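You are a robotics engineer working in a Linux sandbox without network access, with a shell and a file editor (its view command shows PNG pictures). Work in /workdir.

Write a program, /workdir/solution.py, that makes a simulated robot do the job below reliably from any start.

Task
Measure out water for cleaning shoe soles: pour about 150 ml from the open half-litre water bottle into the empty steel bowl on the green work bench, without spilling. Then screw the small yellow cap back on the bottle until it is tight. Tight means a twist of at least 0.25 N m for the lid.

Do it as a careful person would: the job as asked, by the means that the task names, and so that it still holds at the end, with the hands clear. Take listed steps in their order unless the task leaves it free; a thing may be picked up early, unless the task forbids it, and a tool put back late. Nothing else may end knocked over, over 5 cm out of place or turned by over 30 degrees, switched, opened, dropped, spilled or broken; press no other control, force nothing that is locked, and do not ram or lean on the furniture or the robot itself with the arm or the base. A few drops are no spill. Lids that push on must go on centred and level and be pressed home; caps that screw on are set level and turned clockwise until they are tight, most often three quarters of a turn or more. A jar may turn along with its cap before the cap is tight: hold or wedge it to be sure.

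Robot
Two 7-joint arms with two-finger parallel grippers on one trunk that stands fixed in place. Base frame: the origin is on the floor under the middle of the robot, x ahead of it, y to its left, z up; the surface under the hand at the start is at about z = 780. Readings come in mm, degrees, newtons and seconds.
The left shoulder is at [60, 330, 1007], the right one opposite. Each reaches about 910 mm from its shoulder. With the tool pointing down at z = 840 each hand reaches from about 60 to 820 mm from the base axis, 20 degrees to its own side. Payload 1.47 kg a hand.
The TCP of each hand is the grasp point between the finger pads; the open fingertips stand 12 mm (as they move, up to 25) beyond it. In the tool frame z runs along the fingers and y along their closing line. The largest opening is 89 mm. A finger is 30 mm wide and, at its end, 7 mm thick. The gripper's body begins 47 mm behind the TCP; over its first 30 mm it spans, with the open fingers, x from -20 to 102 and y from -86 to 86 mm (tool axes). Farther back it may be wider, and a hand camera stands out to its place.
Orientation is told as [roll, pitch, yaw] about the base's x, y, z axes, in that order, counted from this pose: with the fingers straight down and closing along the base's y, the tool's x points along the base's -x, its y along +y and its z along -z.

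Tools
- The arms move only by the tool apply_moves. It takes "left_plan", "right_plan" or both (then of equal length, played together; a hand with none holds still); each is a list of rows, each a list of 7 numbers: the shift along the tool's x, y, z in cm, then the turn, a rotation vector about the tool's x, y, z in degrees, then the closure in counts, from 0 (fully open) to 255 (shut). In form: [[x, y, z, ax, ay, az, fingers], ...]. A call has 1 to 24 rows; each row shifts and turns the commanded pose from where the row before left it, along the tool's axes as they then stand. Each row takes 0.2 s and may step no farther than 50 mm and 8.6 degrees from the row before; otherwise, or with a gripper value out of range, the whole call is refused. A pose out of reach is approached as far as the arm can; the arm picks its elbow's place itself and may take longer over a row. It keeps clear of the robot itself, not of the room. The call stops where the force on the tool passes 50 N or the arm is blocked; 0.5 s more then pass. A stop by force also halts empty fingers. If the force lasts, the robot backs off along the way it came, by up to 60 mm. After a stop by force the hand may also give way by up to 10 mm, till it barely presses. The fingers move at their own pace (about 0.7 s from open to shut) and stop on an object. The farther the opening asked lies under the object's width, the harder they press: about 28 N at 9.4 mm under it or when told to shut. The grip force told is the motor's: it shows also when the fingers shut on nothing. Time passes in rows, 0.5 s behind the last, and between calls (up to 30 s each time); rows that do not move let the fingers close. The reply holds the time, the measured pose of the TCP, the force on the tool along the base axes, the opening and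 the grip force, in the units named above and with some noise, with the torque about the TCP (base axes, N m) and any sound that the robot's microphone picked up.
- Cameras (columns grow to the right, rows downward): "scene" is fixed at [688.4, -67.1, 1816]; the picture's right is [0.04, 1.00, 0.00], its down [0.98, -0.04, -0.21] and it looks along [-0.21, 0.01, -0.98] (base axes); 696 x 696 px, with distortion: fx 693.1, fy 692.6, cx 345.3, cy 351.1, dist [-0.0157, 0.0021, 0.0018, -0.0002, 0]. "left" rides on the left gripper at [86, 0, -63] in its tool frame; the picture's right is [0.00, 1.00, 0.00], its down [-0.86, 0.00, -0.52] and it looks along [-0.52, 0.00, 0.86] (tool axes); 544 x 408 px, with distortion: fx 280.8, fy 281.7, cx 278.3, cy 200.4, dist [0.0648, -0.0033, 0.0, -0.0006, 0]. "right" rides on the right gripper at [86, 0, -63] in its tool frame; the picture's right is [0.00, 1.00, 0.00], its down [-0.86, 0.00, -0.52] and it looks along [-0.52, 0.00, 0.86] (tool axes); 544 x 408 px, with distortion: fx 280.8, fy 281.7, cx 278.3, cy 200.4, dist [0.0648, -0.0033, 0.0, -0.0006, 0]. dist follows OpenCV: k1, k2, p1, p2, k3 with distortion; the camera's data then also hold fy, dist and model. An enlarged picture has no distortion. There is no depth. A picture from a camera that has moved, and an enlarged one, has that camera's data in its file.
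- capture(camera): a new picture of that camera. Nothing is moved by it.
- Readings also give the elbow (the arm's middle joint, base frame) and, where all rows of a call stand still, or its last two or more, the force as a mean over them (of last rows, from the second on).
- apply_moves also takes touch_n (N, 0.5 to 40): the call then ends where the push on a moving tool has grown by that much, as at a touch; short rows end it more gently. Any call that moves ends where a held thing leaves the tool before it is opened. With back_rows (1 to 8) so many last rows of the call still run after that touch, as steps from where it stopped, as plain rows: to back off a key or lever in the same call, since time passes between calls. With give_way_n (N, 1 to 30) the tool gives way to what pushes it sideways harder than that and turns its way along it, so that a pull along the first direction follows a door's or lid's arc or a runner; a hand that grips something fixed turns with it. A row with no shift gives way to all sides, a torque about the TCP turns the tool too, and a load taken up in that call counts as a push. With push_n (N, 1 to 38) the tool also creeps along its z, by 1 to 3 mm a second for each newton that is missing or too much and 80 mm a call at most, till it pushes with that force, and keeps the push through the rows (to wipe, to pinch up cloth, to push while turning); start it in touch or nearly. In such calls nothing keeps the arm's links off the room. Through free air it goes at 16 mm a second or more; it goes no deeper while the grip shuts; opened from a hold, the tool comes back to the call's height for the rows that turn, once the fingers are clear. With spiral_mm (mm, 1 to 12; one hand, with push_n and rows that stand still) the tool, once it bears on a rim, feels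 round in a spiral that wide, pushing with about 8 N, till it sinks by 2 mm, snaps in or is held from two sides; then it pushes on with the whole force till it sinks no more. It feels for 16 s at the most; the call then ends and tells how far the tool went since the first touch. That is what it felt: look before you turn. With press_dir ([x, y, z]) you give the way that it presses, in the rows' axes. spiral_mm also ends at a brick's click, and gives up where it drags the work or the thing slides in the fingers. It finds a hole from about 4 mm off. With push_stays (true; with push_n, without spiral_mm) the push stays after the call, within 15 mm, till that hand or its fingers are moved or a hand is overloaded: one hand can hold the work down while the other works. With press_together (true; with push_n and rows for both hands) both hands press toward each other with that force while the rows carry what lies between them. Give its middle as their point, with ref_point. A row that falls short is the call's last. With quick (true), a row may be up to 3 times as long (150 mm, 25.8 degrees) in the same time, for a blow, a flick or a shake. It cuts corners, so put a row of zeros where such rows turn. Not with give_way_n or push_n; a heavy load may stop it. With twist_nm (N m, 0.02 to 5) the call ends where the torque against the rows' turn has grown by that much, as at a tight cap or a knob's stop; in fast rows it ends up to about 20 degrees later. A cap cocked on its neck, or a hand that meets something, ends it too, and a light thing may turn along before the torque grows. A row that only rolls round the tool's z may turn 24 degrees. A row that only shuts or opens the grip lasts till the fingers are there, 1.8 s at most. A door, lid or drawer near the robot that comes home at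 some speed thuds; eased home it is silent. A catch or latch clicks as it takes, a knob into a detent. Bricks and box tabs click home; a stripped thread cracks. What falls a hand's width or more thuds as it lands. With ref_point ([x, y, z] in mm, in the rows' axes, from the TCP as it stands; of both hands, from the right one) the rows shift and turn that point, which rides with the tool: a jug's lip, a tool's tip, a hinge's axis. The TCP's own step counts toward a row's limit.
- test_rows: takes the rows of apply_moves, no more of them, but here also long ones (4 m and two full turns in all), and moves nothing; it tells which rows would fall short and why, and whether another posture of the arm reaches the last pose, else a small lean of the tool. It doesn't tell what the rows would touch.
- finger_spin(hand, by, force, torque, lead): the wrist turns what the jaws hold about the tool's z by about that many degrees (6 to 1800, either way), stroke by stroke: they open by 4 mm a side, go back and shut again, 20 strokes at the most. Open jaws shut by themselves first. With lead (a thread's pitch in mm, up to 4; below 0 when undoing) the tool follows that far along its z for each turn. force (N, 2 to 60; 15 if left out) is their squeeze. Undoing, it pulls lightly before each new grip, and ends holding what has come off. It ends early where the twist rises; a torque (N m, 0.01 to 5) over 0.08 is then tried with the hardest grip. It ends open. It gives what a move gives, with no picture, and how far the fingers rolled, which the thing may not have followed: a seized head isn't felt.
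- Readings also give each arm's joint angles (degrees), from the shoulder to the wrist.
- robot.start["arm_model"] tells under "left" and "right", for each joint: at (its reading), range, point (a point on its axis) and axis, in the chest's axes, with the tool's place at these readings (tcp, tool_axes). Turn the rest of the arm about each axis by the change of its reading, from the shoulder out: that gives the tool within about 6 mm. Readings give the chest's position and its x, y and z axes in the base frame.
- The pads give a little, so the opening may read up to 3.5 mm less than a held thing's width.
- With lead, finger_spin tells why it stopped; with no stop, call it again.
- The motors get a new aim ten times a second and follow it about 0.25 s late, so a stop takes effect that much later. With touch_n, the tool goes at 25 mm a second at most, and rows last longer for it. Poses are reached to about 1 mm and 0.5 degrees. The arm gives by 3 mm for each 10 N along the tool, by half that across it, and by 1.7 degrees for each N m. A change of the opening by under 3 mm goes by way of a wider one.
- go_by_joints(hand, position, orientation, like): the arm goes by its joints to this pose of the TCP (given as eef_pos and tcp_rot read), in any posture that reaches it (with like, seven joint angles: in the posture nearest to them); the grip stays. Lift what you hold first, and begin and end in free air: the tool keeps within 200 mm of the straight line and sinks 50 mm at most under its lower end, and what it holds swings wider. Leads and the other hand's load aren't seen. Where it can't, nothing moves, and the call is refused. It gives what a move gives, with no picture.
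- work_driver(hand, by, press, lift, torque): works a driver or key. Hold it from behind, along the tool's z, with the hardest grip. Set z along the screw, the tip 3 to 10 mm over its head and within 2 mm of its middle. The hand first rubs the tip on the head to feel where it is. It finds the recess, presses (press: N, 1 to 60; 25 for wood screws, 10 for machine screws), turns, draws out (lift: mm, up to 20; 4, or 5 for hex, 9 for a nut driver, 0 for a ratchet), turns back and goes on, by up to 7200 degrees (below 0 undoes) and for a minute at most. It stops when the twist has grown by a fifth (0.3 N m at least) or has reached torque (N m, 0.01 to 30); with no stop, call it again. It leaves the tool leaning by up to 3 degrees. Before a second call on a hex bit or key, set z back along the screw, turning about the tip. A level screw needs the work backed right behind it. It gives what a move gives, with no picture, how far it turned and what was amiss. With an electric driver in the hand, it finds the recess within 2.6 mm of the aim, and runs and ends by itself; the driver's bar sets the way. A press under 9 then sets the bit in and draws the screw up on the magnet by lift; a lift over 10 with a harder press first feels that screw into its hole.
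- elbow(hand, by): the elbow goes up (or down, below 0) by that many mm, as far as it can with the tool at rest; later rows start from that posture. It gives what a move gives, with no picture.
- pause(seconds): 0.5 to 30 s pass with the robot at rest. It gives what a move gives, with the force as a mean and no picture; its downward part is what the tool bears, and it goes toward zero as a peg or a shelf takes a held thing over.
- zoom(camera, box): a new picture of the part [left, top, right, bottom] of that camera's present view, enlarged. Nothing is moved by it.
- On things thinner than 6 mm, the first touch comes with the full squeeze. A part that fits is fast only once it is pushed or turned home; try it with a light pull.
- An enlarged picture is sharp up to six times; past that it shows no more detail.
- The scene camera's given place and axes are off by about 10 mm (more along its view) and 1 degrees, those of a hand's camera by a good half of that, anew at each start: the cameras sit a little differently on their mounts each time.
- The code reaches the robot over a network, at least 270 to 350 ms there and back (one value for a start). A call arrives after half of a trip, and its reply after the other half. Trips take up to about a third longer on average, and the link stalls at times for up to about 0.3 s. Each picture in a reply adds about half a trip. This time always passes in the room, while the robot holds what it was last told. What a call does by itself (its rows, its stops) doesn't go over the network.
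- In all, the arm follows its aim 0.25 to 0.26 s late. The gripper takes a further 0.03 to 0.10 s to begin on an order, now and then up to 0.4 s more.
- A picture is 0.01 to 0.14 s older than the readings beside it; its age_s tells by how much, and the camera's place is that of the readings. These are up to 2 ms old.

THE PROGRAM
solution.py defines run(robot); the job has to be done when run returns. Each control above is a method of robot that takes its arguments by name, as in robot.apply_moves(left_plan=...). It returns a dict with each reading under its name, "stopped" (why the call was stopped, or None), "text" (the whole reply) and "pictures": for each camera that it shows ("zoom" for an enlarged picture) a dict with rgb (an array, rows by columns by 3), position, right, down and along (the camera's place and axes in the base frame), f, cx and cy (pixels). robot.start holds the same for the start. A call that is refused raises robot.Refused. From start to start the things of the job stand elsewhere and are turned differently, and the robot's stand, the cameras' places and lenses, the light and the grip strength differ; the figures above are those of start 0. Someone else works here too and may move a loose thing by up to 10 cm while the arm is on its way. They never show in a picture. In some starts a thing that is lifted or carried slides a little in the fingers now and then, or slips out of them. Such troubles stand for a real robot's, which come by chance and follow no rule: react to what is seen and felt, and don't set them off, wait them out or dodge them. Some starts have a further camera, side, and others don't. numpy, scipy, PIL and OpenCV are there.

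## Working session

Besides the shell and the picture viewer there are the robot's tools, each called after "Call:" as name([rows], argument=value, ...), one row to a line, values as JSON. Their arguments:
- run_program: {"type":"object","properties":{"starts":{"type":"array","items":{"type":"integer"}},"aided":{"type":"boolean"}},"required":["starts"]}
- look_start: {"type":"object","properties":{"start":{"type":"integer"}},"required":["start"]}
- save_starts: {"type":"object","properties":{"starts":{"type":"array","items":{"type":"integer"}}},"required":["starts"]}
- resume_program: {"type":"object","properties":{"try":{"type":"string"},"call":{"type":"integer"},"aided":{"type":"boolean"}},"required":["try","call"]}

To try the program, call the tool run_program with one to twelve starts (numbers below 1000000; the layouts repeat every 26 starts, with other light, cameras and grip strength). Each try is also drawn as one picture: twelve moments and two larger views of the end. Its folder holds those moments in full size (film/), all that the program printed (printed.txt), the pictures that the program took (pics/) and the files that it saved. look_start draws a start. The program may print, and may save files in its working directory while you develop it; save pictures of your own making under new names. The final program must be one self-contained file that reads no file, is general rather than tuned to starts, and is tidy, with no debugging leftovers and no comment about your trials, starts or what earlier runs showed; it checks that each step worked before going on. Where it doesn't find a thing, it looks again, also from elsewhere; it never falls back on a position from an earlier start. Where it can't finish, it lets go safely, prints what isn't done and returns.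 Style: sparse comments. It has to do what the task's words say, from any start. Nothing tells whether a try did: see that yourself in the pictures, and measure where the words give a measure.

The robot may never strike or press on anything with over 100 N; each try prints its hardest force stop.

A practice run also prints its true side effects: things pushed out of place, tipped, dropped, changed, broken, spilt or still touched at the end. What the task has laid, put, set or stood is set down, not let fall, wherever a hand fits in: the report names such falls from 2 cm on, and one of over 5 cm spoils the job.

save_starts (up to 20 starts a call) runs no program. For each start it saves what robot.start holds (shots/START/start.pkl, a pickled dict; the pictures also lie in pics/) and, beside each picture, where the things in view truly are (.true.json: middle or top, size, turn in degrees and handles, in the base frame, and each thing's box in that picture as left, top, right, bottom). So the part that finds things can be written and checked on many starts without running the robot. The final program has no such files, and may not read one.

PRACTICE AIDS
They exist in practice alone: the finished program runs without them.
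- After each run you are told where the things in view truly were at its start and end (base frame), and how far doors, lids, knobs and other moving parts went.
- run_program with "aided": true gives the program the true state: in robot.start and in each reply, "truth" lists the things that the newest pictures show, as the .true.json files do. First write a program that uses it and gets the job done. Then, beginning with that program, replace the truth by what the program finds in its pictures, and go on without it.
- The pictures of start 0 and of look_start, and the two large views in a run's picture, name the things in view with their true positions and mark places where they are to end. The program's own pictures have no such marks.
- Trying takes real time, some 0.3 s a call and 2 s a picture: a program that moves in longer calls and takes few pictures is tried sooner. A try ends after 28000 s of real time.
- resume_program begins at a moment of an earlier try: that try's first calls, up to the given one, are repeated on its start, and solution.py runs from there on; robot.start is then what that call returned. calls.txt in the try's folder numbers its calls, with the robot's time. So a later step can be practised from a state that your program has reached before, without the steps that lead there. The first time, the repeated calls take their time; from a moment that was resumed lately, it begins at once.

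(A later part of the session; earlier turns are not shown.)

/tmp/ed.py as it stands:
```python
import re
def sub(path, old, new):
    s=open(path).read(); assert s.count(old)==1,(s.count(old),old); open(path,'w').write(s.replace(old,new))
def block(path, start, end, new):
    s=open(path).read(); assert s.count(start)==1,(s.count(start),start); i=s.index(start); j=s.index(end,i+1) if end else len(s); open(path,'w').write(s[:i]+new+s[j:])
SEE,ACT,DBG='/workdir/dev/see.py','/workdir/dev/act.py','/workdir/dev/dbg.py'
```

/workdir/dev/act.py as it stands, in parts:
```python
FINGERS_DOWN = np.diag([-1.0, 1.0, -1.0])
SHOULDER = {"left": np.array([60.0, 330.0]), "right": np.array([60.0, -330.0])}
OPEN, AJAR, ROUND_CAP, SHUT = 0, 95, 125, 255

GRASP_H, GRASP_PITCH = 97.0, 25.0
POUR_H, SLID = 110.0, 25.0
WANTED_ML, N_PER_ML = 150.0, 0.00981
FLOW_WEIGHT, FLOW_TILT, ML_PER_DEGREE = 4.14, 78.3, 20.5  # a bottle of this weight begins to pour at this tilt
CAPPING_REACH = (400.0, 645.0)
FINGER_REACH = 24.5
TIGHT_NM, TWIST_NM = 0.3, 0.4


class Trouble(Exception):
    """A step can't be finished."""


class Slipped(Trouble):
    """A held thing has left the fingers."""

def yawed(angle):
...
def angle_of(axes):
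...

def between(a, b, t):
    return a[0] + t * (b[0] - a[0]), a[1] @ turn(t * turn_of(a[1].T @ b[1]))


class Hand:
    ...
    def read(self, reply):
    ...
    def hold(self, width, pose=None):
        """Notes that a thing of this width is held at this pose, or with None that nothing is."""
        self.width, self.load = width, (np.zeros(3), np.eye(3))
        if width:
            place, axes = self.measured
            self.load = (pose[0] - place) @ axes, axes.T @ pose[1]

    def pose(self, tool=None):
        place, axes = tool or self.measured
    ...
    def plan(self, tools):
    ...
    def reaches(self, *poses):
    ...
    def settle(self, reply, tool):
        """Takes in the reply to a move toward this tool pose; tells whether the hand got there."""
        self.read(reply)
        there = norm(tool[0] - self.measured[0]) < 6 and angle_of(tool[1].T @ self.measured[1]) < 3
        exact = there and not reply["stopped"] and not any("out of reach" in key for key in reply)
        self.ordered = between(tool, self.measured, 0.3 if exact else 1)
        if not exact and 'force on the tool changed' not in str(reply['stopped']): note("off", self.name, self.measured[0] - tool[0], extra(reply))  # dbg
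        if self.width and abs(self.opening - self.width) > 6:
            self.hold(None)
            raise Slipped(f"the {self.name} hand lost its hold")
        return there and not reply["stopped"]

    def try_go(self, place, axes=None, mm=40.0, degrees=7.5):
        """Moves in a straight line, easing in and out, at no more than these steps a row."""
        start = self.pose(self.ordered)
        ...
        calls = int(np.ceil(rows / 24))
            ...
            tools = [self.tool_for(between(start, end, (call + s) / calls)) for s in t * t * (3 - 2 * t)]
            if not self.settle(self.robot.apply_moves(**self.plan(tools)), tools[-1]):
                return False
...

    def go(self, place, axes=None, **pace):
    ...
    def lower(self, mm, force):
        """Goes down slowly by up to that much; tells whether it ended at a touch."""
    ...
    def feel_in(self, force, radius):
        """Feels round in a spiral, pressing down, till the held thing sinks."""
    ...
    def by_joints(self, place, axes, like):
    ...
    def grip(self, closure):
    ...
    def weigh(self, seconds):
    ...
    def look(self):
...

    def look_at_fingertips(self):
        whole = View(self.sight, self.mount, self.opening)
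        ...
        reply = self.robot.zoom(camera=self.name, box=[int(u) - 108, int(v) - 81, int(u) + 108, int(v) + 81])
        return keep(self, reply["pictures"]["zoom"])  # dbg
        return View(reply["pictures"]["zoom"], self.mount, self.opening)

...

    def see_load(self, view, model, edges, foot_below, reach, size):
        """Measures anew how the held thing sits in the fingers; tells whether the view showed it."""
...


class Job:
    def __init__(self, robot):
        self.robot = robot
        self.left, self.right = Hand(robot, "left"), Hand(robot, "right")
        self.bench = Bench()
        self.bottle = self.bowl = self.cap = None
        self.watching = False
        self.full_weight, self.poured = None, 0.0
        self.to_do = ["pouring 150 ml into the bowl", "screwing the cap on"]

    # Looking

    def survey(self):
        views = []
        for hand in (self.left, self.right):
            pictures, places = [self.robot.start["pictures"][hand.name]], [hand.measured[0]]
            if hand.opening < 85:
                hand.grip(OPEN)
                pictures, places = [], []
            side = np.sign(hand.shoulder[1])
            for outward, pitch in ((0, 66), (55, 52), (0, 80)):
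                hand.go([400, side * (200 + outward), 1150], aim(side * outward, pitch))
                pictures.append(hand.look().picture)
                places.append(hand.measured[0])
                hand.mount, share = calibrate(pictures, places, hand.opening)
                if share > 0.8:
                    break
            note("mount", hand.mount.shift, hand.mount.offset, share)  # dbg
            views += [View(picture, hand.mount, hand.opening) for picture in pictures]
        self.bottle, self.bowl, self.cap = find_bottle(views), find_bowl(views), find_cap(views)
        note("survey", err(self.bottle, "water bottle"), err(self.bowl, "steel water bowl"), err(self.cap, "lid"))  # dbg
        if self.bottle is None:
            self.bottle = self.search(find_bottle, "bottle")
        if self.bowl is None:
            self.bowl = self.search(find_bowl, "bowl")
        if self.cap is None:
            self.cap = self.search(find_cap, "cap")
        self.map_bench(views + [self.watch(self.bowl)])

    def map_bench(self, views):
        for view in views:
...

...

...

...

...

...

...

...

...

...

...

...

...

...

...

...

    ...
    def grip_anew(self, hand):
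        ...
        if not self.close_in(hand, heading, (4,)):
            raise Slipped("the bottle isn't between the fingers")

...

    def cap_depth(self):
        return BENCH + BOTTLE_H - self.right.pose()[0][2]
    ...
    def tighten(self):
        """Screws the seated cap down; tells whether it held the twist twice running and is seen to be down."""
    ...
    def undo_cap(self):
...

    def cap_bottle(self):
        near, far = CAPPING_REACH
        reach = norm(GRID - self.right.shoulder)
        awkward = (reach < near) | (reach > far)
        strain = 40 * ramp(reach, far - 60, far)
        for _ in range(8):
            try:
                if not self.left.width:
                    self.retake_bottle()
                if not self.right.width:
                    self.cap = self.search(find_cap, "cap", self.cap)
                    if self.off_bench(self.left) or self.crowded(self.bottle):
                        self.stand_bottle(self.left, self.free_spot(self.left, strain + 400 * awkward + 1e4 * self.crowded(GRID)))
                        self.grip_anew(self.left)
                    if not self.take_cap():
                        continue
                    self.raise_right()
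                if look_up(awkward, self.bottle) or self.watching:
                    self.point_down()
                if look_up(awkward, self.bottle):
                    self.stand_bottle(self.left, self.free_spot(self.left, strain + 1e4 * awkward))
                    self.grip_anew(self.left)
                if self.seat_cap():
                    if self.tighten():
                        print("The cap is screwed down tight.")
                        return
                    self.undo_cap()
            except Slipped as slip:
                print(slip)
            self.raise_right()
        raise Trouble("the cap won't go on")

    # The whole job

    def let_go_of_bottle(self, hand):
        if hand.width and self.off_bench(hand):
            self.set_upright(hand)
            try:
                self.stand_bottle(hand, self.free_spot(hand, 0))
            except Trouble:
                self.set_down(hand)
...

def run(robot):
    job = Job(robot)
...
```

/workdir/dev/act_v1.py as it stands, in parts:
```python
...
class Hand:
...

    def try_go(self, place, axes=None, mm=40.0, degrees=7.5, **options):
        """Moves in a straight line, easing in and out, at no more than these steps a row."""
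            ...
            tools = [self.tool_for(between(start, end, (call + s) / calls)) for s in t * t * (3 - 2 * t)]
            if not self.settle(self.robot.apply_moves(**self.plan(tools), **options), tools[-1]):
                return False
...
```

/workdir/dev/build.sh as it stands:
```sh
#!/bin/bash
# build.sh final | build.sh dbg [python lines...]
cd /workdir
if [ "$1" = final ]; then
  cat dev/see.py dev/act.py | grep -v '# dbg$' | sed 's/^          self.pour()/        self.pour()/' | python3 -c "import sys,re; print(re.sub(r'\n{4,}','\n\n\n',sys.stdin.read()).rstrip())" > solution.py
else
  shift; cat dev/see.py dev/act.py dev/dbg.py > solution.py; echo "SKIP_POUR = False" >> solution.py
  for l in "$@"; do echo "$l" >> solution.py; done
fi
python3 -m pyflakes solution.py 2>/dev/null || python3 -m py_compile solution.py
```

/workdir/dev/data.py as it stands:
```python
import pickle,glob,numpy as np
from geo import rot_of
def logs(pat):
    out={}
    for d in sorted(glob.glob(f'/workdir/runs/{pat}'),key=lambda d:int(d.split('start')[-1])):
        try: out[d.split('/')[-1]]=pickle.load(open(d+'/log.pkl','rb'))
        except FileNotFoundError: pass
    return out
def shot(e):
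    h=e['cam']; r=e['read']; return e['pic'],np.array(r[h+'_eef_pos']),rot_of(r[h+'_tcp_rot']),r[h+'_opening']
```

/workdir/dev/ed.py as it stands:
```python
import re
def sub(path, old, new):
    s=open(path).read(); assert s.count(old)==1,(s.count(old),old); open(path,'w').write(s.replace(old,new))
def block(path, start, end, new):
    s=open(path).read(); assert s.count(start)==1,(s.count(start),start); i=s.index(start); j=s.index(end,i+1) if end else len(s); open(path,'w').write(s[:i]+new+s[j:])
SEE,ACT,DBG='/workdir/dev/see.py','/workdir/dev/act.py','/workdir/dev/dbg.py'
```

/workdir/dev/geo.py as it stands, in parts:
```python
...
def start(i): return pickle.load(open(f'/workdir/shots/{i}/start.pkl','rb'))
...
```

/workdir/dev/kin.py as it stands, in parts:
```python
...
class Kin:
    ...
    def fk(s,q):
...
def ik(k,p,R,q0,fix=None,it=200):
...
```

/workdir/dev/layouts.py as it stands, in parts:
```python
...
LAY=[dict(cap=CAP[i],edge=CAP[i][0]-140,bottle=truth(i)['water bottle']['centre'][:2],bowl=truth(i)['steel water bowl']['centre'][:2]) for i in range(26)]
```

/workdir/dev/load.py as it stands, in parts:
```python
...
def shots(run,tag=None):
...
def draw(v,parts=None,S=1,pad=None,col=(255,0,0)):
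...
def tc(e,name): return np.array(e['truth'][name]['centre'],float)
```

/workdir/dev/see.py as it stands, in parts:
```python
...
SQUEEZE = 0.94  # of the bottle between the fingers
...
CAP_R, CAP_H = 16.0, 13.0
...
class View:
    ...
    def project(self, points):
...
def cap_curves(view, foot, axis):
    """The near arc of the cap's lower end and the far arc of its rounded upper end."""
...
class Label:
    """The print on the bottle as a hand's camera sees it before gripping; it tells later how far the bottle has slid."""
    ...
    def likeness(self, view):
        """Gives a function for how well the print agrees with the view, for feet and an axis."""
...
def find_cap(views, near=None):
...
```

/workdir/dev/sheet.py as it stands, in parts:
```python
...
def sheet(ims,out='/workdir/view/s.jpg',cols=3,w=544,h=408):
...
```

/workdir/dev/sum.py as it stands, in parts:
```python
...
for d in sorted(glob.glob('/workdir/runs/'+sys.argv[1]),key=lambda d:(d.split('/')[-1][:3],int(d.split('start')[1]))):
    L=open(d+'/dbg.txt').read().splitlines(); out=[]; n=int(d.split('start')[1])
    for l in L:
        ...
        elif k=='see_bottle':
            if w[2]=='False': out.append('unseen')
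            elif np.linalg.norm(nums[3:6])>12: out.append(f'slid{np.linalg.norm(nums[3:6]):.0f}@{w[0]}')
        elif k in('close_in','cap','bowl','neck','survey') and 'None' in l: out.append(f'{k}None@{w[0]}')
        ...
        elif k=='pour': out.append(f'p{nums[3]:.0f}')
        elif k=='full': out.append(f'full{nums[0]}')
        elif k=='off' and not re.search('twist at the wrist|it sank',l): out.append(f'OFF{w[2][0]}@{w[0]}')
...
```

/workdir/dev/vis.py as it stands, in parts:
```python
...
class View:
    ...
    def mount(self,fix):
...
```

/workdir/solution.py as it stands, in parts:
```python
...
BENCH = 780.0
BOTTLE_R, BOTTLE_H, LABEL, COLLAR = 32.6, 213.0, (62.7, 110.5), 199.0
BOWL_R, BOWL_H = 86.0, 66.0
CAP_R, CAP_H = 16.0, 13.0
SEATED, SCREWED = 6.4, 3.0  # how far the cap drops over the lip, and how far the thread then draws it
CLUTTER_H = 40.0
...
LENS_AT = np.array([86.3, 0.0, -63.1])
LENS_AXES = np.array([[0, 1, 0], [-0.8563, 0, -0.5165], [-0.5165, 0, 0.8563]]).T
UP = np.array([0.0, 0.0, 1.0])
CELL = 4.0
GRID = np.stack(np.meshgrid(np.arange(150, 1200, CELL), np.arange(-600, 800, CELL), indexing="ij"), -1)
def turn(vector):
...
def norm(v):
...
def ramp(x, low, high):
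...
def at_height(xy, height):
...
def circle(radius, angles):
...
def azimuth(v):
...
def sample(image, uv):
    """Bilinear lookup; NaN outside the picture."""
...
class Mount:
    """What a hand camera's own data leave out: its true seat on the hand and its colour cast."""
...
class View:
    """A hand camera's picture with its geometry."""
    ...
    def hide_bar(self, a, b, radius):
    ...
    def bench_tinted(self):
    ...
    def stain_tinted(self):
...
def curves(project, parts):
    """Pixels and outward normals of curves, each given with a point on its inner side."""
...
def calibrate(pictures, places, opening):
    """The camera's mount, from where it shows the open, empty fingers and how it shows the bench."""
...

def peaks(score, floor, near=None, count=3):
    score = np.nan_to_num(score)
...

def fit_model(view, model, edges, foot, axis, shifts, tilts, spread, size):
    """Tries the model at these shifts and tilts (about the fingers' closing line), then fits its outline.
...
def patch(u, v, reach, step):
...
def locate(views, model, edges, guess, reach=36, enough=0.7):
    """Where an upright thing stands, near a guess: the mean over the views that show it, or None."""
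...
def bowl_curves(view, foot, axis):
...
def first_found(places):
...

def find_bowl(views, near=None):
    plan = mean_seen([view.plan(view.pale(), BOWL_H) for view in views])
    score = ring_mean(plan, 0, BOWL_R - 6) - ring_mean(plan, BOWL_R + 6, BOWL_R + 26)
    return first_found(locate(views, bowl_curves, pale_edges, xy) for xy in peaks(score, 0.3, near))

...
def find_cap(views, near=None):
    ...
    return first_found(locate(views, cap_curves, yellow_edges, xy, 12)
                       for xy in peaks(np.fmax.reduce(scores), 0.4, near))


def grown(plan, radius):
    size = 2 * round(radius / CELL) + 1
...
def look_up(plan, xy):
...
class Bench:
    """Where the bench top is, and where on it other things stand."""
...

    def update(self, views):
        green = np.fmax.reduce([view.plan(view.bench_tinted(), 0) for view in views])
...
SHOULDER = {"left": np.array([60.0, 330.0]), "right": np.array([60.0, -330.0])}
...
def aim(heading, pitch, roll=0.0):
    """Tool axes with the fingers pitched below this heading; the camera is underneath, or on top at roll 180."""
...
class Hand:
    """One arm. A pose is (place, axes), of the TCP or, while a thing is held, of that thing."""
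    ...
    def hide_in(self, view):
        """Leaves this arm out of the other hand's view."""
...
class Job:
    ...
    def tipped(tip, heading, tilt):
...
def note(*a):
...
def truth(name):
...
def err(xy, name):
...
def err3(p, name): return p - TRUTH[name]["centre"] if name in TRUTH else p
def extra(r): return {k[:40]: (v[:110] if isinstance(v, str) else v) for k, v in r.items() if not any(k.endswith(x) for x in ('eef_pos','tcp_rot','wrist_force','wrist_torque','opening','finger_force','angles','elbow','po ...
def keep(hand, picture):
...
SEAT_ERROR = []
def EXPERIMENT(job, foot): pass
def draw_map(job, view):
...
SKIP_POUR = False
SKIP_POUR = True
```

```bash
cd /workdir; cat dev/kin.py; cat dev/layouts.py | cut -c1-1500; cat > /tmp/a.py <<'E'
import sys; sys.path.insert(0,'/workdir/dev')
from load import *; from sheet import sheet
out=[]
for n in (54,57,61,62):
    S=shots(f'016_start{n}','watch'); e=S[1]; print(n,e['q'],e['v'].tcp,tc(e,'steel water bowl'))
    out.append((n,e['v'].rgb.clip(0,255).astype(np.uint8)))
sheet(out,cols=4,w=408,h=306)
E
python3 /tmp/a.py
```

```text
import numpy as np, sys
sys.path.insert(0,'/workdir/dev')
from base import *
from geo import start
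class Kin:
    def __init__(s,m):
        s.at=np.array(m['at']); s.lim=np.array(m['range']); s.pt=np.array(m['point'])+[0,0,1007.]; s.ax=np.array(m['axis']); s.ax/=np.linalg.norm(s.ax,axis=1)[:,None]
        s.p=np.array(m['tcp'])+[0,0,1007.]; s.R=np.array(m['tool_axes']).T
    def fk(s,q):
        R=np.eye(3); t=np.zeros(3); P=[];A=[]
        Rs=Rot.from_rotvec(s.ax*np.radians(np.array(q)-s.at)[:,None]).as_matrix()
        for i in range(7):
            P.append(R@s.pt[i]+t); A.append(R@s.ax[i])
            t=t+R@(s.pt[i]-Rs[i]@s.pt[i]); R=R@Rs[i]
        return R@s.p+t,R@s.R,np.array(P),np.array(A)
if __name__=='__main__':
    m=start(1)['arm_model']
    for h,q in (('left',[-50.0,68.3,70.9,104.6,-158.3,11.7,11.3]),('left',[21.3,42.7,10.5,84.7,-145.8,11.6,-38.1]),('right',[148.2,-83.5,-70.9,72.5,-90.0,108.5,-175.6]),('left',[0,0,0,0,0,0,0]),('right',[0,0,0,0,0,0,0])):
        k=Kin(m[h]); p,R,P,A=k.fk(q); print(h,p,np.round(rpy(R),1),'elbow',P[3],'wrist',P[4],'in tool',(P[4]-p)@R)
    def wdist(p,R,j):
        j=np.radians(j); w=p+np.c_[-76*np.cos(j),-76*np.sin(j),np.full(len(j),-247)]@R.T
        return np.linalg.norm(w-SH['left'],axis=1)
    for W in ([926,388],[860,47],[893,307],[882,200],[834,335],[707,271],[743,485],[362,180]):
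        W=np.array(W+[890.]); d=W-SH['left']; az=np.degrees(np.arctan2(d[1],d[0]))
        for pitch in (25,15):
          out=[]
          for jr in ((-60,60),(-100,100),(-165,165)):
            best=(1e9,)
            for psi in range(20,111,5):
              for de in range(20,101,10):
                u=np.array([np.cos(np.radians(psi)),np.sin(np.radians(psi)),0])
                p=W-u*116-d/np.linalg.norm(d)*35
                v=max(wdist(p,rz(psi)@ry(phi)@aim(-de,pitch),np.arange(jr[0],jr[1]+1,5)).min() for phi in (65,88))
                best=min(best,(round(v),psi,de))
            out.append(best)
          print(W[:2],round(az),pitch,out)
def ik(k,p,R,q0,fix=None,it=200):
    q=np.array(q0,float); w=np.ones(7)
    if fix is not None: w[fix]=0
    for _ in range(it):
        a,A,P,X=k.fk(q); e=np.r_[(p-a)/300,Rot.from_matrix(R@A.T).as_rotvec()]
        if np.linalg.norm(e)<1e-4: return q
        J=np.r_[np.cross(X,a-P).T/300,X.T]*w
        d=J.T@np.linalg.solve(J@J.T+1e-3*np.eye(6),e); d*=min(1,0.2/np.abs(d).max())
        q=np.clip(q+np.degrees(d),k.lim[:,0],k.lim[:,1])
from geo import truth
CAP=[(420,-180),(670,-130),(720,-130),(720,-180),(670,-130),(670,-230),(670,-180),(670,-230),(720,-180),(720,-180),(720,-130),(770,-230),(470,-130),(670,-230),(770,-180),(720,-180),(770,-180),(720,-130),(770,-130),(420,-280),(670,-130),(720,-230),(670,-130),(670,-230),(670,-180),(770,-180)]
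LAY=[dict(cap=CAP[i],edge=CAP[i][0]-140,bottle=truth(i)['water bottle']['centre'][:2],bowl=truth(i)['steel water bowl']['centre'][:2]) for i in range(26)]
54 [-6.4, -12.3, -5.7, 104.1, 70.9, 72.1, -86.2] [ 569.81 -239.6  1300.09] [893. 307. 813.]
57 [-6.5, -5.7, -8.3, 95.5, 68.7, 83.2, -87.6] [ 569.89 -240.77 1299.37] [790. 297. 813.]
61 [-6.3, 0.9, -11.7, 90.8, 75.0, 94.1, -92.8] [ 571.14 -240.36 1298.92] [743. 485. 813.]
62 [-7.4, 4.3, -11.8, 86.5, 75.6, 99.5, -93.2] [ 568.76 -239.07 1299.92] [689. 498. 813.]
```

View /workdir/view/s.jpg

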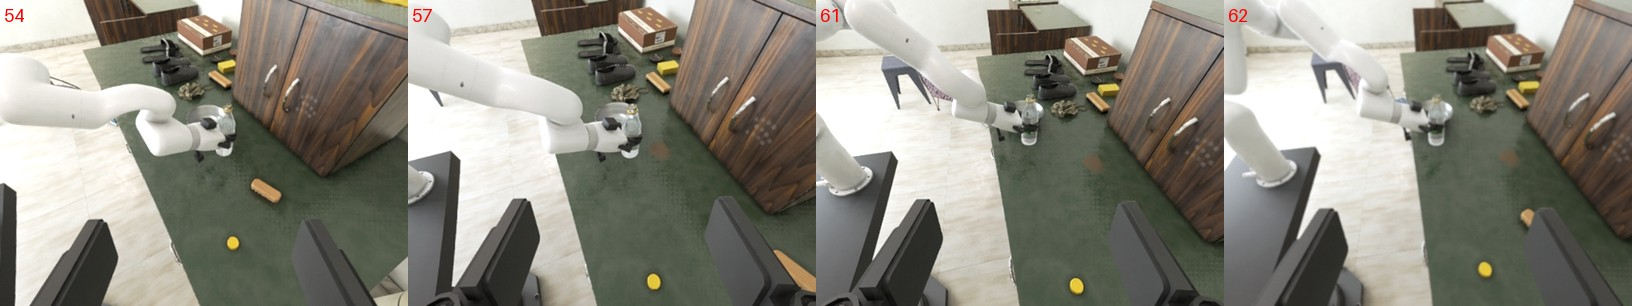

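```bash
cd /workdir; dev/build.sh dbg; cat > dev/t_watch.py <<'E'
import sys; sys.path.insert(0,'/workdir/dev'); sys.path.insert(0,'/workdir')
from kin import Kin, ik; from geo import start; from layouts import LAY
from solution import *
m=start(1)['arm_model']; KR,KL=Kin(m['right']),Kin(m['left'])
pic=start(1)['pictures']['right']
def fake(p,R):
    A=R@LENS_AXES; d=dict(pic); d.update(position=p+R@LENS_AT,right=A[:,0],down=A[:,1],along=A[:,2]); return View(d,Mount(),88.7)
class H: pass
def station(bowl,Z,D,back):
    way=bowl-SHOULDER['right']; return np.r_[SHOULDER['right']+way/norm(way)*np.clip(norm(way)-back,380,D),Z]
def pose(st,target):
    way=target-st[:2]; heading=np.clip(azimuth(way),-20,95)
    return aim(heading,np.clip(np.degrees(np.arctan2(st[2]-700,way@circle(1,heading)[:2]))-PB,15,75),180)
PB=float(sys.argv[4])
for i,L in enumerate(LAY):
    bowl=np.array(L['bowl']); way=azimuth(bowl-SHOULDER['left']); tip=min(way+105,95) if i else way+120; h=tip-90
    mid=at_height(bowl-138*circle(1,tip)[:2]-25*circle(1,h)[:2],110)
    st=station(bowl,*map(float,sys.argv[1:4])); R=pose(st,bowl); q=ik(KR,st,R,[40,-10,0,110,0,60,0],fix=2); out=[]
    ql=[azimuth(mid[:2]-SHOULDER['left']),20,0,70,180,20,0]
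    for tilt in (0,72):
        A=Job.tipped(tip,h,tilt); T=A@aim(0,25); s=ik(KL,mid,T,ql)
        if s is None: out.append('noik'); continue
        ql=s; P=KL.fk(s)[2]; hd=H(); hd.measured=mid,T; hd.wrist_roll=s[6]; hd.elbow=P[3]
        v=fake(st,R); Hand.hide_in(hd,v); v.hide_bar(mid-97*A[:,2],mid+96*A[:,2],36)
        f=np.isfinite(sample(v.clear,curves(v.project,bowl_curves(v,at_height(bowl,0),UP))[0])).mean()
        seg=np.linspace(P[3],P[4],10); rr=np.linspace(st,st-250*R[:,2],6)
        out.append(f'{f:.2f} gap{norm(seg[:,None]-rr).min():.0f}')
    print(i,bowl.astype(int),st.astype(int),'q',None if q is None else q.astype(int),*out)
E
python3 dev/t_watch.py 1380 680 330 30
```

```text
0 [362 180] [ 253   -3 1380] q [ 59 -35   0 100   0  67   0] 0.93 gap408 noik
1 [882 200] [ 604   21 1380] q [32  7  0 66  0 49  0] noik noik
2 [893 307] [ 600   83 1380] q [37 13  0 61  0 46  0] noik 0.67 gap408
3 [772 251] [ 516   42 1380] q [39 -5  0 82  0 46  0] 0.85 gap334 noik
4 [605 208] [ 370  -23 1380] q [ 44 -33   0 106   0  51   0] noik noik
5 [790 297] [ 539   81 1380] q [40  3  0 71  0 48  0] 0.85 gap327 0.72 gap339
6 [643 136] [ 385  -70 1380] q [ 38 -36   0 107   0  52   0] noik noik
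7 [735 160] [ 467  -33 1380] q [ 35 -21   0  97   0  47   0] noik noik
8 [707 271] [ 465   46 1380] q [ 42 -12   0  89   0  46   0] 0.82 gap331 noik
9 [743 485] [ 496  191 1380] q [50 12  0 63  0 44  0] 0.70 gap270 0.68 gap320
10 [689 498] [ 471  211 1380] q [52 14  0 59  0 48  0] 0.75 gap264 0.68 gap297
11 [726 232] [ 473   19 1380] q [ 40 -14   0  91   0  46   0] 0.85 gap336 noik
12 [711 262] [ 466   39 1380] q [ 42 -12   0  90   0  46   0] 0.83 gap332 noik
13 [736 297] [ 494   72 1380] q [42 -4  0 81  0 47  0] 0.82 gap325 0.70 gap325
14 [706 151] [ 441  -46 1380] q [ 36 -26   0 101   0  48   0] noik noik
15 [718 250] [ 470   31 1380] q [ 41 -13   0  90   0  46   0] 0.83 gap334 noik
16 [834 335] [ 575  113 1380] q [40 15  0 56  0 50  0] 0.83 gap323 0.70 gap355
17 [926 388] [ 583  104 1380] q [39  9  0 69  0 36  0] 0.72 gap411 0.62 gap406
18 [747 332] [ 509  103 1380] q [43  2  0 73  0 48  0] 0.82 gap318 0.70 gap324
19 [496 241] [ 295  -21 1380] q [ 52 -40   0 110   0  54   0] 0.78 gap366 noik
20 [738 362] [ 507  126 1380] q [45  5  0 69  0 48  0] 0.80 gap310 0.72 gap319
21 [860  47] [ 561  -93 1380] q [ 25 -11   0  89   0  46   0] noik noik
22 [683 186] [ 428  -24 1380] q [ 39 -25   0 101   0  48   0] noik noik
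23 [787 196] [ 519    2 1380] q [35 -9  0 86  0 46  0] 0.90 gap345 noik
24 [735 197] [ 474   -6 1380] q [ 37 -17   0  94   0  47   0] 0.85 gap340 noik
25 [761 386] [ 530  150 1380] q [45 13  0 58  0 51  0] 0.80 gap304 0.72 gap325
```

```bash
cd /workdir; grep -h "carry\|stance\|bowl\|survey" runs/016_start56/dbg.txt runs/016_start58/dbg.txt runs/016_start52/dbg.txt | cut -c1-150; python3 - <<'E'
import sys; sys.path.insert(0,'/workdir/dev')
from layouts import LAY
for i,L in enumerate(LAY): print(i,L['edge'],[int(x) for x in L['bottle']],[int(x) for x in L['bowl']],L['cap'],end=' | ')
E
python3 - <<'E'
import sys,glob; sys.path.insert(0,'/workdir/dev')
from sheet import sheet; from PIL import Image
sheet([(n,Image.open(sorted(glob.glob(f'/workdir/runs/016_start{n}/map_*'))[0])) for n in (52,56,58,53)],cols=4,w=408,h=306)
E
```

```text
4 survey [-2.7 -1.2] [-3.4 -1.1] [ 665.5 -127.3] [0.87, 0.85, 0.83, 0.8, 1.0, 1.0, 0.98, 1.0, 0.77, 0.86, 0.93]
25 stance [594.   67.1 890. ] 97.19 7.19 5.0 5.0 
25 carry [824.7  54.1 877. ] [594.   67.1] 13.0 
34 bowl [5.6 2.7] [0.8]
41 carry [593.3  68.1 892.5] [742.  76.] 55.0 [0.66, 0.5, 1.0]
85 carry [745.5  78.  877. ] [ 618. -152.] 55.0 
12 survey [-1.4  2.9] [-3.2  4. ] [ 666.  -173.5] [0.9, 0.91, 0.88, 1.0, 0.93, 1.0, 1.0, 1.0, 0.62, 1.0]
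36 stance [619.2   1.5 890. ] 91.85 1.85 5.0 5.0 
36 carry [ 627.7 -310.7  877. ] [619.2   1.5] 26.0 
47 bowl [ 0.3 -2.1] [1.0]
51 carry [618.    2.4 897.3] [586.  20.] 79.0 [0.89]
21 survey [-6.4 -1.2] [-4.4 -0.8] [-5.1 -2.4] [0.76, 0.84, 0.84, 0.83, 0.83, 0.84, 0.88, 1.0, 0.83, 0.63, 0.73, 0.68]
42 stance [340.2  40.3 890. ] 93.13 43.13 95.0 11.67 
42 carry [ 716.1 -131.3  877. ] [340.2  40.3] 13.0 
61 bowl [-3.   3.5] [0.78]
64 carry [341.9  42.9 890. ] [490.  24.] 13.0 [1.0]
0 280 [715, -131] [362, 180] (420, -180) | 1 530 [747, -64] [882, 200] (670, -130) | 2 580 [846, 141] [893, 307] (720, -130) | 3 580 [672, 14] [772, 251] (720, -180) | 4 530 [823, 54] [605, 208] (670, -130) | 5 530 [901, 124] [790, 297] (670, -230) | 6 530 [626, -310] [643, 136] (670, -180) | 7 530 [818, -110] [735, 160] (670, -230) | 8 580 [701, -60] [707, 271] (720, -180) | 9 580 [858, 50] [743, 485] (720, -180) | 10 580 [786, 237] [689, 498] (720, -130) | 11 630 [809, -50] [726, 232] (770, -230) | 12 330 [749, -129] [711, 262] (470, -130) | 13 530 [631, -111] [736, 297] (670, -230) | 14 630 [693, -99] [706, 151] (770, -180) | 15 580 [694, -12] [718, 250] (720, -180) | 16 630 [694, 107] [834, 335] (770, -180) | 17 580 [781, 141] [926, 388] (720, -130) | 18 630 [852, -118] [747, 332] (770, -130) | 19 280 [701, -175] [496, 241] (420, -280) | 20 530 [903, 99] [738, 362] (670, -130) | 21 580 [626, -232] [860, 47] (720, -230) | 22 530 [724, -216] [683, 186] (670, -130) | 23 530 [561, 10] [787, 196] (670, -230) | 24 530 [743, -131] [735, 197] (670, -180) | 25 630 [763, 74] [761, 386] (770, -180) | 
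```

View /workdir/view/s.jpg

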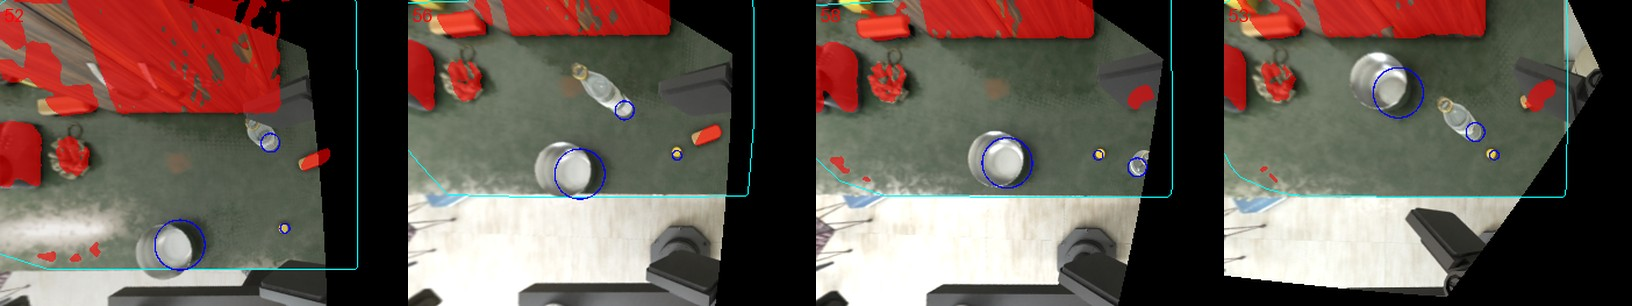

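```bash
cd /workdir; for n in 57 62; do grep -n -B6 -A5 "heard\|thud" runs/016_start$n/trace.txt | cut -c1-175 | sed 's/L \[.*R \[/R [/' | head -16; cat runs/016_start$n/printed.txt | head -5; echo; done; ls runs/016_start57; grep -h "cap " runs/016_start57/dbg.txt | head -12
```

```text
46-74 apply r R [ 671 -231  842] [0.6 0.9 0. ] 56.0 
47-74      [('bottle', [623.0, -24.0, 886.0], 0), ('lid', [670.0, -230.0, 786.0], 0)]
48-77 apply r R [ 672 -230  807] [ 0.6 -0.2  0.2] 56.0 
49-77      [('bottle', [623.0, -24.0, 886.0], 0), ('lid', [670.0, -230.0, 786.0], 0)]
50-79 apply r R [ 672 -230  807] [-0.7  0.   0. ] 31.2 
51-80 apply r R [ 671 -230  823] [-0.6  0.2  0.2] 31.2 
52:84 apply r R [ 654 -232 1080] [0.  0.7 0.4] 0.3 {'heard': 'thud'}
53-87 go_by  R [ 540 -280 1300] [-0.1 -0.1 -1. ] 0.3 
54-90 apply r R [ 570 -240 1300] [ 0.3 -0.2 -0.5] 0.3 
55-90      [('bottle', [623.0, -24.0, 886.0], 0), ('lid', [596.0, -67.0, 786.0], 180)]
56-92 apply l R [ 570 -240 1300] [0.5 0.3 0.4] 0.3 
57-92      [('bottle', [623.0, -24.0, 912.0], 0), ('lid', [596.0, -67.0, 786.0], 180)]
the right hand lost its hold
Not done: screwing the cap on, because the cap won't go on.

43-64 apply r R [ 720 -130  842] [ 0.  -0.6  0.1] 56.1 
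44-64      [('bottle', [676.0, 337.0, 886.0], 0), ('lid', [720.0, -130.0, 786.0], 0)]
45-67 apply r R [ 720 -131  806] [0.3 0.3 0.2] 56.1 
46-67      [('bottle', [676.0, 337.0, 886.0], 0), ('lid', [720.0, -130.0, 786.0], 0)]
47-69 apply r R [ 720 -131  806] [ 0.   0.  -0.1] 31.0 
48-70 apply r R [ 719 -131  822] [0.1 0.4 0. ] 31.0 
49:75 apply r R [ 635 -158 1090] [ 0.1  0.9 -0.2] 0.0 {'heard': 'thud'}
50-77 go_by  R [ 540 -280 1300] [-0.6  0.4 -1.2] 0.0 
51-79 apply r R [ 570 -241 1300] [-0.7 -0.2  0.8] 0.0 
52-79      [('bottle', [676.0, 337.0, 886.0], 0), ('lid', [908.0, 65.0, 786.0], 180)]
53-81 go_by  R [ 500 -400 1130] [-0.4  0.   0.2] 0.0 
54-81      [('bottle', [676.0, 337.0, 886.0], 0), ('lid', [908.0, 65.0, 786.0], 180)]
the right hand lost its hold
Not done: screwing the cap on, because the cap is out of reach.

calls.txt
dbg.txt
film
film.png
map_014.png
pics
printed.txt
shots.pkl
solution.py
trace.txt
71 cap 110 0 [ 0.9 -0.2] [1.0]
74 cap 35 0 [ 0.6 -0.2] [1.0]
77 cap 0 0 [0.4 0.1] [0.93]
118 cap 110 0 [-0.4  0.5] [0.89]
120 cap 35 0 [-1.8 -0.4] [0.91]
123 cap 0 0 [-1.9 -0.3] [0.89]
161 see_cap True [ 1.4 -0.1 25.4] [-0.3 -0.1] [-0.9 -0.2  0.4] [0.77]
163 see_cap True [ 2.1 -0.1 24.9] [-1.2 -0.1] [-0.6 -0.5  1.1] [0.75]
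188 see_cap True [ 1.6 -0.3 25.1] [ 0.9 -0.1] [-1.   0.1  0.3] [0.68]
190 see_cap True [ 0.8 -0.  26. ] [ 1.  -0.1] [-2.2 -1.1 -0.4] [0.73]
215 see_cap True [ 2.7 -0.1 24.2] [-2.6 -0.1] [ 0.4 -0.6  1.4] [0.68]
217 see_cap True [ 1.6 -0.2 25. ] [ 0.9 -0.1] [-0.8 -0.6  0.9] [0.73]
```

```bash
cd /workdir
cat > /tmp/a.py <<'E'
import sys; sys.path.insert(0,'/workdir/dev')
from load import *; from sheet import sheet
out=[]
def hollow(v,xy):
    top=at_height(xy,CAP_H); l=v.rgb[...,:2].mean(2); a=np.arange(0,360,10.)
    mid=np.concatenate([sample(l,v.project(top+circle(r,a))) for r in (3,6,9)])
    ring=np.max([sample(l,v.project(top+circle(r,a))) for r in (12,13,14,15)],0)
    return np.median(mid)/np.median(ring), np.percentile(mid,20)/np.median(ring)
R={}
for e in shots('01[0-6]_*','take_cap'):
    v=e['v']; t=e['truth']['lid']; s=find_cap([v],np.array(t['centre'][:2],float))
    if s is None: print('none',e['run'],e['t']); continue
    back=round((v.tcp[2]-807)/35)
    R.setdefault((t['tilt']>90,back),[]).append(hollow(v,s))
    if (t['tilt']>90 or e['run'][-2:] in('52','58')) and len(out)<12: out.append((e['run'][-2:],draw(v,cap_curves(v,at_height(s,0),UP),4,14)))
for k in sorted(R): a=np.array(R[k]); print(k,len(a),a.min(0),a.max(0))
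sheet(out,cols=6,w=260,h=240)
E
python3 /tmp/a.py
```

```text
(False, 0) 26 [0.97 0.93] [1.02 1.  ]
(False, 1) 26 [0.98 0.97] [1. 1.]
(False, 3) 27 [0.97 0.97] [1.01 1.  ]
(True, 0) 1 [0.35 0.27] [0.35 0.27]
(True, 1) 1 [0.34 0.25] [0.34 0.25]
(True, 3) 1 [0.67 0.34] [0.67 0.34]
```

View /workdir/view/s.jpg

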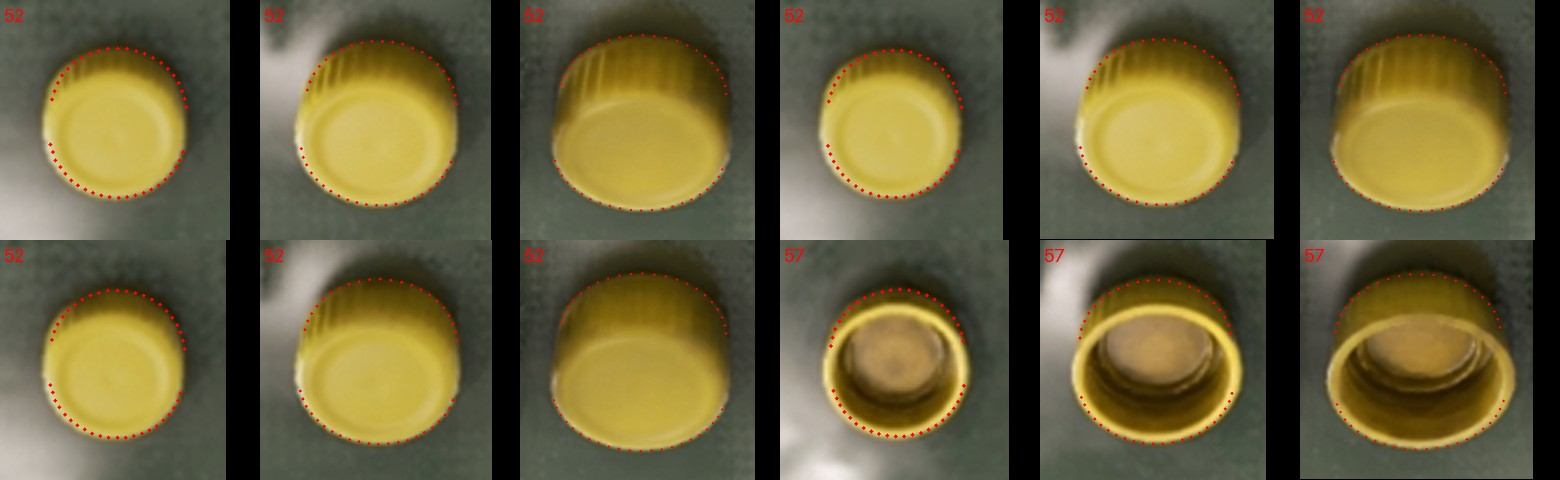

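```bash
cd /workdir; cat > /tmp/e.py <<'E'
import sys; sys.path.insert(0,'/workdir/dev')
from ed import *
# ---------- see
block(SEE,'def peaks(','def fit_model(','''def peaks(score, floor, where, count=3):
    score = np.nan_to_num(score) * where
    for _ in range(count):
        cell = np.unravel_index(score.argmax(), score.shape)
        if score[cell] < floor:
            return
        yield GRID[cell].copy()
        score = score * (norm(GRID - GRID[cell]) > 40)


def cheapest(cost):
    return GRID[np.unravel_index(cost.argmin(), cost.shape)].copy()


''')
s=open(SEE).read().replace('(views, near=None):','(views, where):').replace(', 0.3, near))',', 0.3, where))').replace(', 0.4, near))',', 0.4, where))'); open(SEE,'w').write(s)
sub(SEE,'def grown(','''def shows_hollow(view, cap):
    """Whether the cap lies upside down: then its inside is darker than its rim."""
    def light(radii):
        rings = [circle(radius, np.arange(0, 360, 10)) for radius in radii]
        return sample(view.rgb[..., 1], view.project(at_height(cap, CAP_H) + rings))
    return np.percentile(light((3, 6, 9)), 25) < 0.8 * np.median(light((12, 13, 14, 15)).max(0))


def grown(''')
block(SEE,'    def update(self, views):','\n\nDBG','''    def see_top(self, views):
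        green = np.fmax.reduce([view.plan(view.bench_tinted(), 0) for view in views])
        self.green |= cv2.medianBlur((green > 0.5).astype(np.uint8), 5) > 0
        _, labels, stats, _ = cv2.connectedComponentsWithStats(self.green.astype(np.uint8))
        if len(stats) > 1:
            cells = cv2.findNonZero((labels == 1 + stats[1:, cv2.CC_STAT_AREA].argmax()).astype(np.uint8))
            top = cv2.fillConvexPoly(np.zeros(labels.shape, np.uint8), cv2.convexHull(cells), 1)
            self.margin = CELL * cv2.distanceTransform(top, cv2.DIST_L2, 5)

    def see_clutter(self, views):
        green = np.fmax.reduce([view.plan(view.bench_tinted(), 0) for view in views])
        stain = np.fmin.reduce([view.plan(view.stain_tinted(), 0) for view in views])
        self.clutter = cv2.medianBlur(((green < 0.5) & (stain < 0.5) & (self.margin > 30)).astype(np.uint8), 5) > 0
''')
# ---------- act: constants and Hand
block(ACT,'OPEN, AJAR, ROUND_CAP','\n\nclass Trouble','''OPEN, AJAR, ROUND_CAP, SHUT = 0, 95, 125, 255
FINGER_REACH = 24.5
HAND_OUTLINE = np.array([[x, side * y, z] for side in (-1, 0, 1) for x, y, z in (
    (-15, 36, 22), (15, 36, 22), (0, 60, -10), (-20, 86, -47), (20, 86, -47), (102, 20, -47), (102, 20, -80),
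    (-42, 40, -100), (42, 40, -100), (-45, 40, -170), (-120, 40, -247), (-120, 40, -300))])
LOOKOUT, SECOND_LOOKOUT = np.array([570.0, -240, 1300]), np.array([470.0, -380, 1260])

GRASP_H, GRASP_PITCH = 97.0, 25.0
CLEARANCE, MOST_SLIDE = 13.0, 28.0
WANTED_ML, N_PER_ML = 150.0, 0.00981
FLOW_WEIGHT, FLOW_TILT, ML_PER_DEGREE = 4.14, 78.3, 20.5  # a bottle of this weight begins to pour at this tilt

OVER_BOTTLE = BOTTLE_H + 35
CAPPING_REACH = (400.0, 645.0)
SEATING_LEAN, FLIPPING_LEAN = 30, 60
TIGHT_NM, TWIST_NM = 0.3, 0.4
''')
sub(ACT,'''def between(a, b, t):''','''def tilt_of(axes):
    return np.degrees(np.arccos(np.clip(axes[2, 2], -1, 1)))


def between(a, b, t):''')
sub(ACT,'''            self.load = (pose[0] - place) @ axes, axes.T @ pose[1]
''','''            self.load = (pose[0] - place) @ axes, axes.T @ pose[1]
        self.first_load = self.load
''')
sub(ACT,'mm=40.0, degrees=7.5):','mm=40.0, degrees=7.5, **options):')
sub(ACT,'self.robot.apply_moves(**self.plan(tools)), tools[-1])','self.robot.apply_moves(**self.plan(tools), **options), tools[-1])')
block(ACT,'    def look_at_fingertips(','        return keep(self, reply','''    def look_at_fingertips(self, below=0):
        whole = View(self.sight, self.mount, self.opening)
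        u, v = whole.project(whole.tcp + whole.tool @ (30 * UP - below * UP @ self.measured[1])).astype(int).tolist()
        reply = self.robot.zoom(camera=self.name, box=[u - 120, v - 90, u + 120, v + 90])
''')
block(ACT,'    def see_load(','\n\nclass Job','''    def see_load(self, view, model, edges, foot_below, ahead, up, tilts, size, likeness=None):
        """Measures anew how the held thing sits in the fingers; tells whether the view showed it."""
        view.clear[:] = 1
        self.measured = view.tcp, view.tool
        place, axes = view.tcp + view.tool @ self.first_load[0], view.tool @ self.first_load[1]
        shifts = np.stack(np.meshgrid(ahead, (-0.7, 0, 0.7), up), -1).reshape(-1, 3) @ axes.T
        foot, axis, share = fit_model(view, model, edges, place - foot_below * axes[:, 2], axes[:, 2], shifts, tilts,
                                      (3, 3, 3, 3), size, likeness)
        if share > 0.4:
            hinge = np.cross(axes[:, 2], axis)
            axes = turn(hinge * np.degrees(np.arcsin(norm(hinge))) / (norm(hinge) + 1e-9)) @ axes
            self.load = (foot + foot_below * axis - view.tcp) @ view.tool, view.tool.T @ axes
        return share > 0.4

    def slide(self):
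        """How far the held thing has moved since it was gripped: ahead, aside and up, and by what angle."""
        (place, axes), (first_place, first_axes) = self.load, self.first_load
        return *(place - first_place) @ first_axes, angle_of(first_axes.T @ axes)
''')
E
python3 /tmp/e.py; python3 - <<'E'
s=open('/workdir/dev/act.py').read(); i=s.index('class Job:'); open('/workdir/dev/act.py','w').write(s[:i]+'''class Job:
    def __init__(self, robot):
        self.robot = robot
        self.left, self.right = Hand(robot, "left"), Hand(robot, "right")
        self.bench = Bench()
        self.bottle = self.bowl = self.cap = self.label = self.full_weight = None
        self.watching = self.firm = self.upturned = False
        self.poured = 0.0
        self.to_do = ["pouring 150 ml into the bowl", "screwing the cap on"]

    # Looking

    def survey(self):
        views = []
        for hand in (self.left, self.right):
            pictures, places = [self.robot.start["pictures"][hand.name]], [hand.measured[0]]
            if hand.opening < 85:
                hand.grip(OPEN)
                pictures, places = [], []
            side = np.sign(hand.shoulder[1])
            for outward, pitch in ((0, 66), (55, 52), (0, 80)):
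                hand.go([400, side * (200 + outward), 1150], aim(side * outward, pitch))
                pictures.append(hand.look().picture)
                places.append(hand.measured[0])
                hand.mount, share = calibrate(pictures, places, hand.opening)
                if share > 0.8:
                    break
            note("mount", hand.mount.shift, hand.mount.offset, share)  # dbg
            views += [View(picture, hand.mount, hand.opening) for picture in pictures]
        self.bench.see_top(views)
        places = []
        for find, name in ((find_bottle, "bottle"), (find_bowl, "bowl"), (find_cap, "cap")):
            place = find(views, self.bench.margin > 0)
            places.append(self.search(find, name) if place is None else place)
        self.bottle, self.bowl, self.cap = places
        note("survey", err(self.bottle, "water bottle"), err(self.bowl, "steel water bowl"), err(self.cap, "lid"))  # dbg
        views.append(self.watch(self.bowl))
        self.bench.see_top(views[-1:])
        for view in views:
            for place, radius, height in zip(places, (BOTTLE_R, BOWL_R, CAP_R), (BOTTLE_H, BOWL_H, CAP_H)):
                view.hide_bar(at_height(place, 0), at_height(place, height), radius + 12)
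        self.bench.see_clutter(views)
        draw_map(self, views[-1])  # dbg

    def watch(self, target, station=LOOKOUT):
        """The right camera's view of a place from high up, without what the left arm and its load cover."""
        hand = self.right
        if not self.watching:
            hand.by_joints([540, -280, 1300], aim(45, 25, 180), [-13, -23, 0, 112, 60, 63, -74])
            self.watching = True
        way = target - station[:2]
        heading = np.clip(azimuth(way), -20, 95)
        pitch = np.clip(np.degrees(np.arctan2(station[2] - 700, way @ circle(1, heading)[:2])) - 28, 15, 75)
        pose = station, aim(heading, pitch, 180)
        if norm(pose[0] - hand.measured[0]) > 5 or angle_of(pose[1].T @ hand.measured[1]) > 5:
            hand.try_go(*hand.pose(pose))
        view = hand.look()
        self.left.hide_in(view)
        if self.left.width:
            place, axes = self.left.pose()
            view.hide_bar(place - GRASP_H * axes[:, 2], place + (BOTTLE_H - GRASP_H - 20) * axes[:, 2], BOTTLE_R + 4)
        return view

    def station_near(self, target):
        """A station from which the right camera looks over the left hand, while that is low."""
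        way = target - self.right.shoulder
        return at_height(self.right.shoulder + way / norm(way) * np.clip(norm(way) - 330, 420, 680), 600)

    def look_round(self, find, near):
        looks = []
        if near is not None:
            stations = [self.station_near(near)] if self.left.width else []
            looks = [(near, station) for station in stations + [LOOKOUT, SECOND_LOOKOUT]]
        looks += [(np.array(target), LOOKOUT) for target in ((700, 150), (750, -250), (400, 100), (450, -250))]
        for target, station in looks:
            view = self.watch(target, station)
            self.bench.see_top([view])
            zones = [(self.bench.margin > 0) & (norm(GRID - target) < radius) for radius in (130, 600)]
            place = first_found(find([view], zone) for zone in zones)
            if place is not None:
                return place

    def search(self, find, name, near=None):
        """Looks for a thing where it was last seen, then all over the bench, then with the left arm drawn back."""
        place = self.look_round(find, near)
        if place is None and self.left.width:
            self.leave_bottle(self.left)
            place = self.look_round(find, near)
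        note("search", name, place, err(place, dict(cap="lid", bowl="steel water bowl", bottle="water bottle")[name]))  # dbg
        if place is None:
            raise Trouble(f"the {name} is nowhere to be seen")
        return place

    # Room on the bench

    def heights(self, radius):
        """Plan of the tallest thing within a radius of each cell, the bottle left out."""
        return np.maximum.reduce([CLUTTER_H * grown(self.bench.clutter, radius),
                                  BOWL_H * (norm(GRID - self.bowl) < BOWL_R + radius),
                                  CAP_H * (norm(GRID - self.cap) < CAP_R + radius) * (self.right.width is None)])

    def lift_needed(self, places, headings):
        """How far the held bottle must be off the bench at these places for it and the camera to pass."""
        camera = np.asarray(places)[..., :2] - circle(93, headings)[..., :2]
        return np.maximum(look_up(self.heights(BOTTLE_R + 12), places), look_up(self.heights(38), camera) - 24)

    @staticmethod
    def heading_at(hand, place):
        return azimuth(place - hand.shoulder) + 10 * np.sign(hand.shoulder[1])

    @staticmethod
    def handy(hand, place):
        return abs(norm(place - hand.shoulder) - 680) < 170

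    def can_stand(self, places, headings):
        return (self.lift_needed(places, headings) <= 0) & (look_up(self.bench.margin, places) > 55)

    def free_spot(self, hand, cost):
        """The cheapest place to stand the bottle that is free and well on the bench."""
        free = self.can_stand(GRID, self.heading_at(hand, GRID)) & self.handy(hand, GRID) & self.handy(self.left, GRID)
        cost = cost + 0.2 * norm(GRID - self.bottle) + 100 * ramp(self.bench.margin, 100, 55)
        cost += 60 * (self.heights(BOTTLE_R + 45) > 0) + 1e4 * ~free
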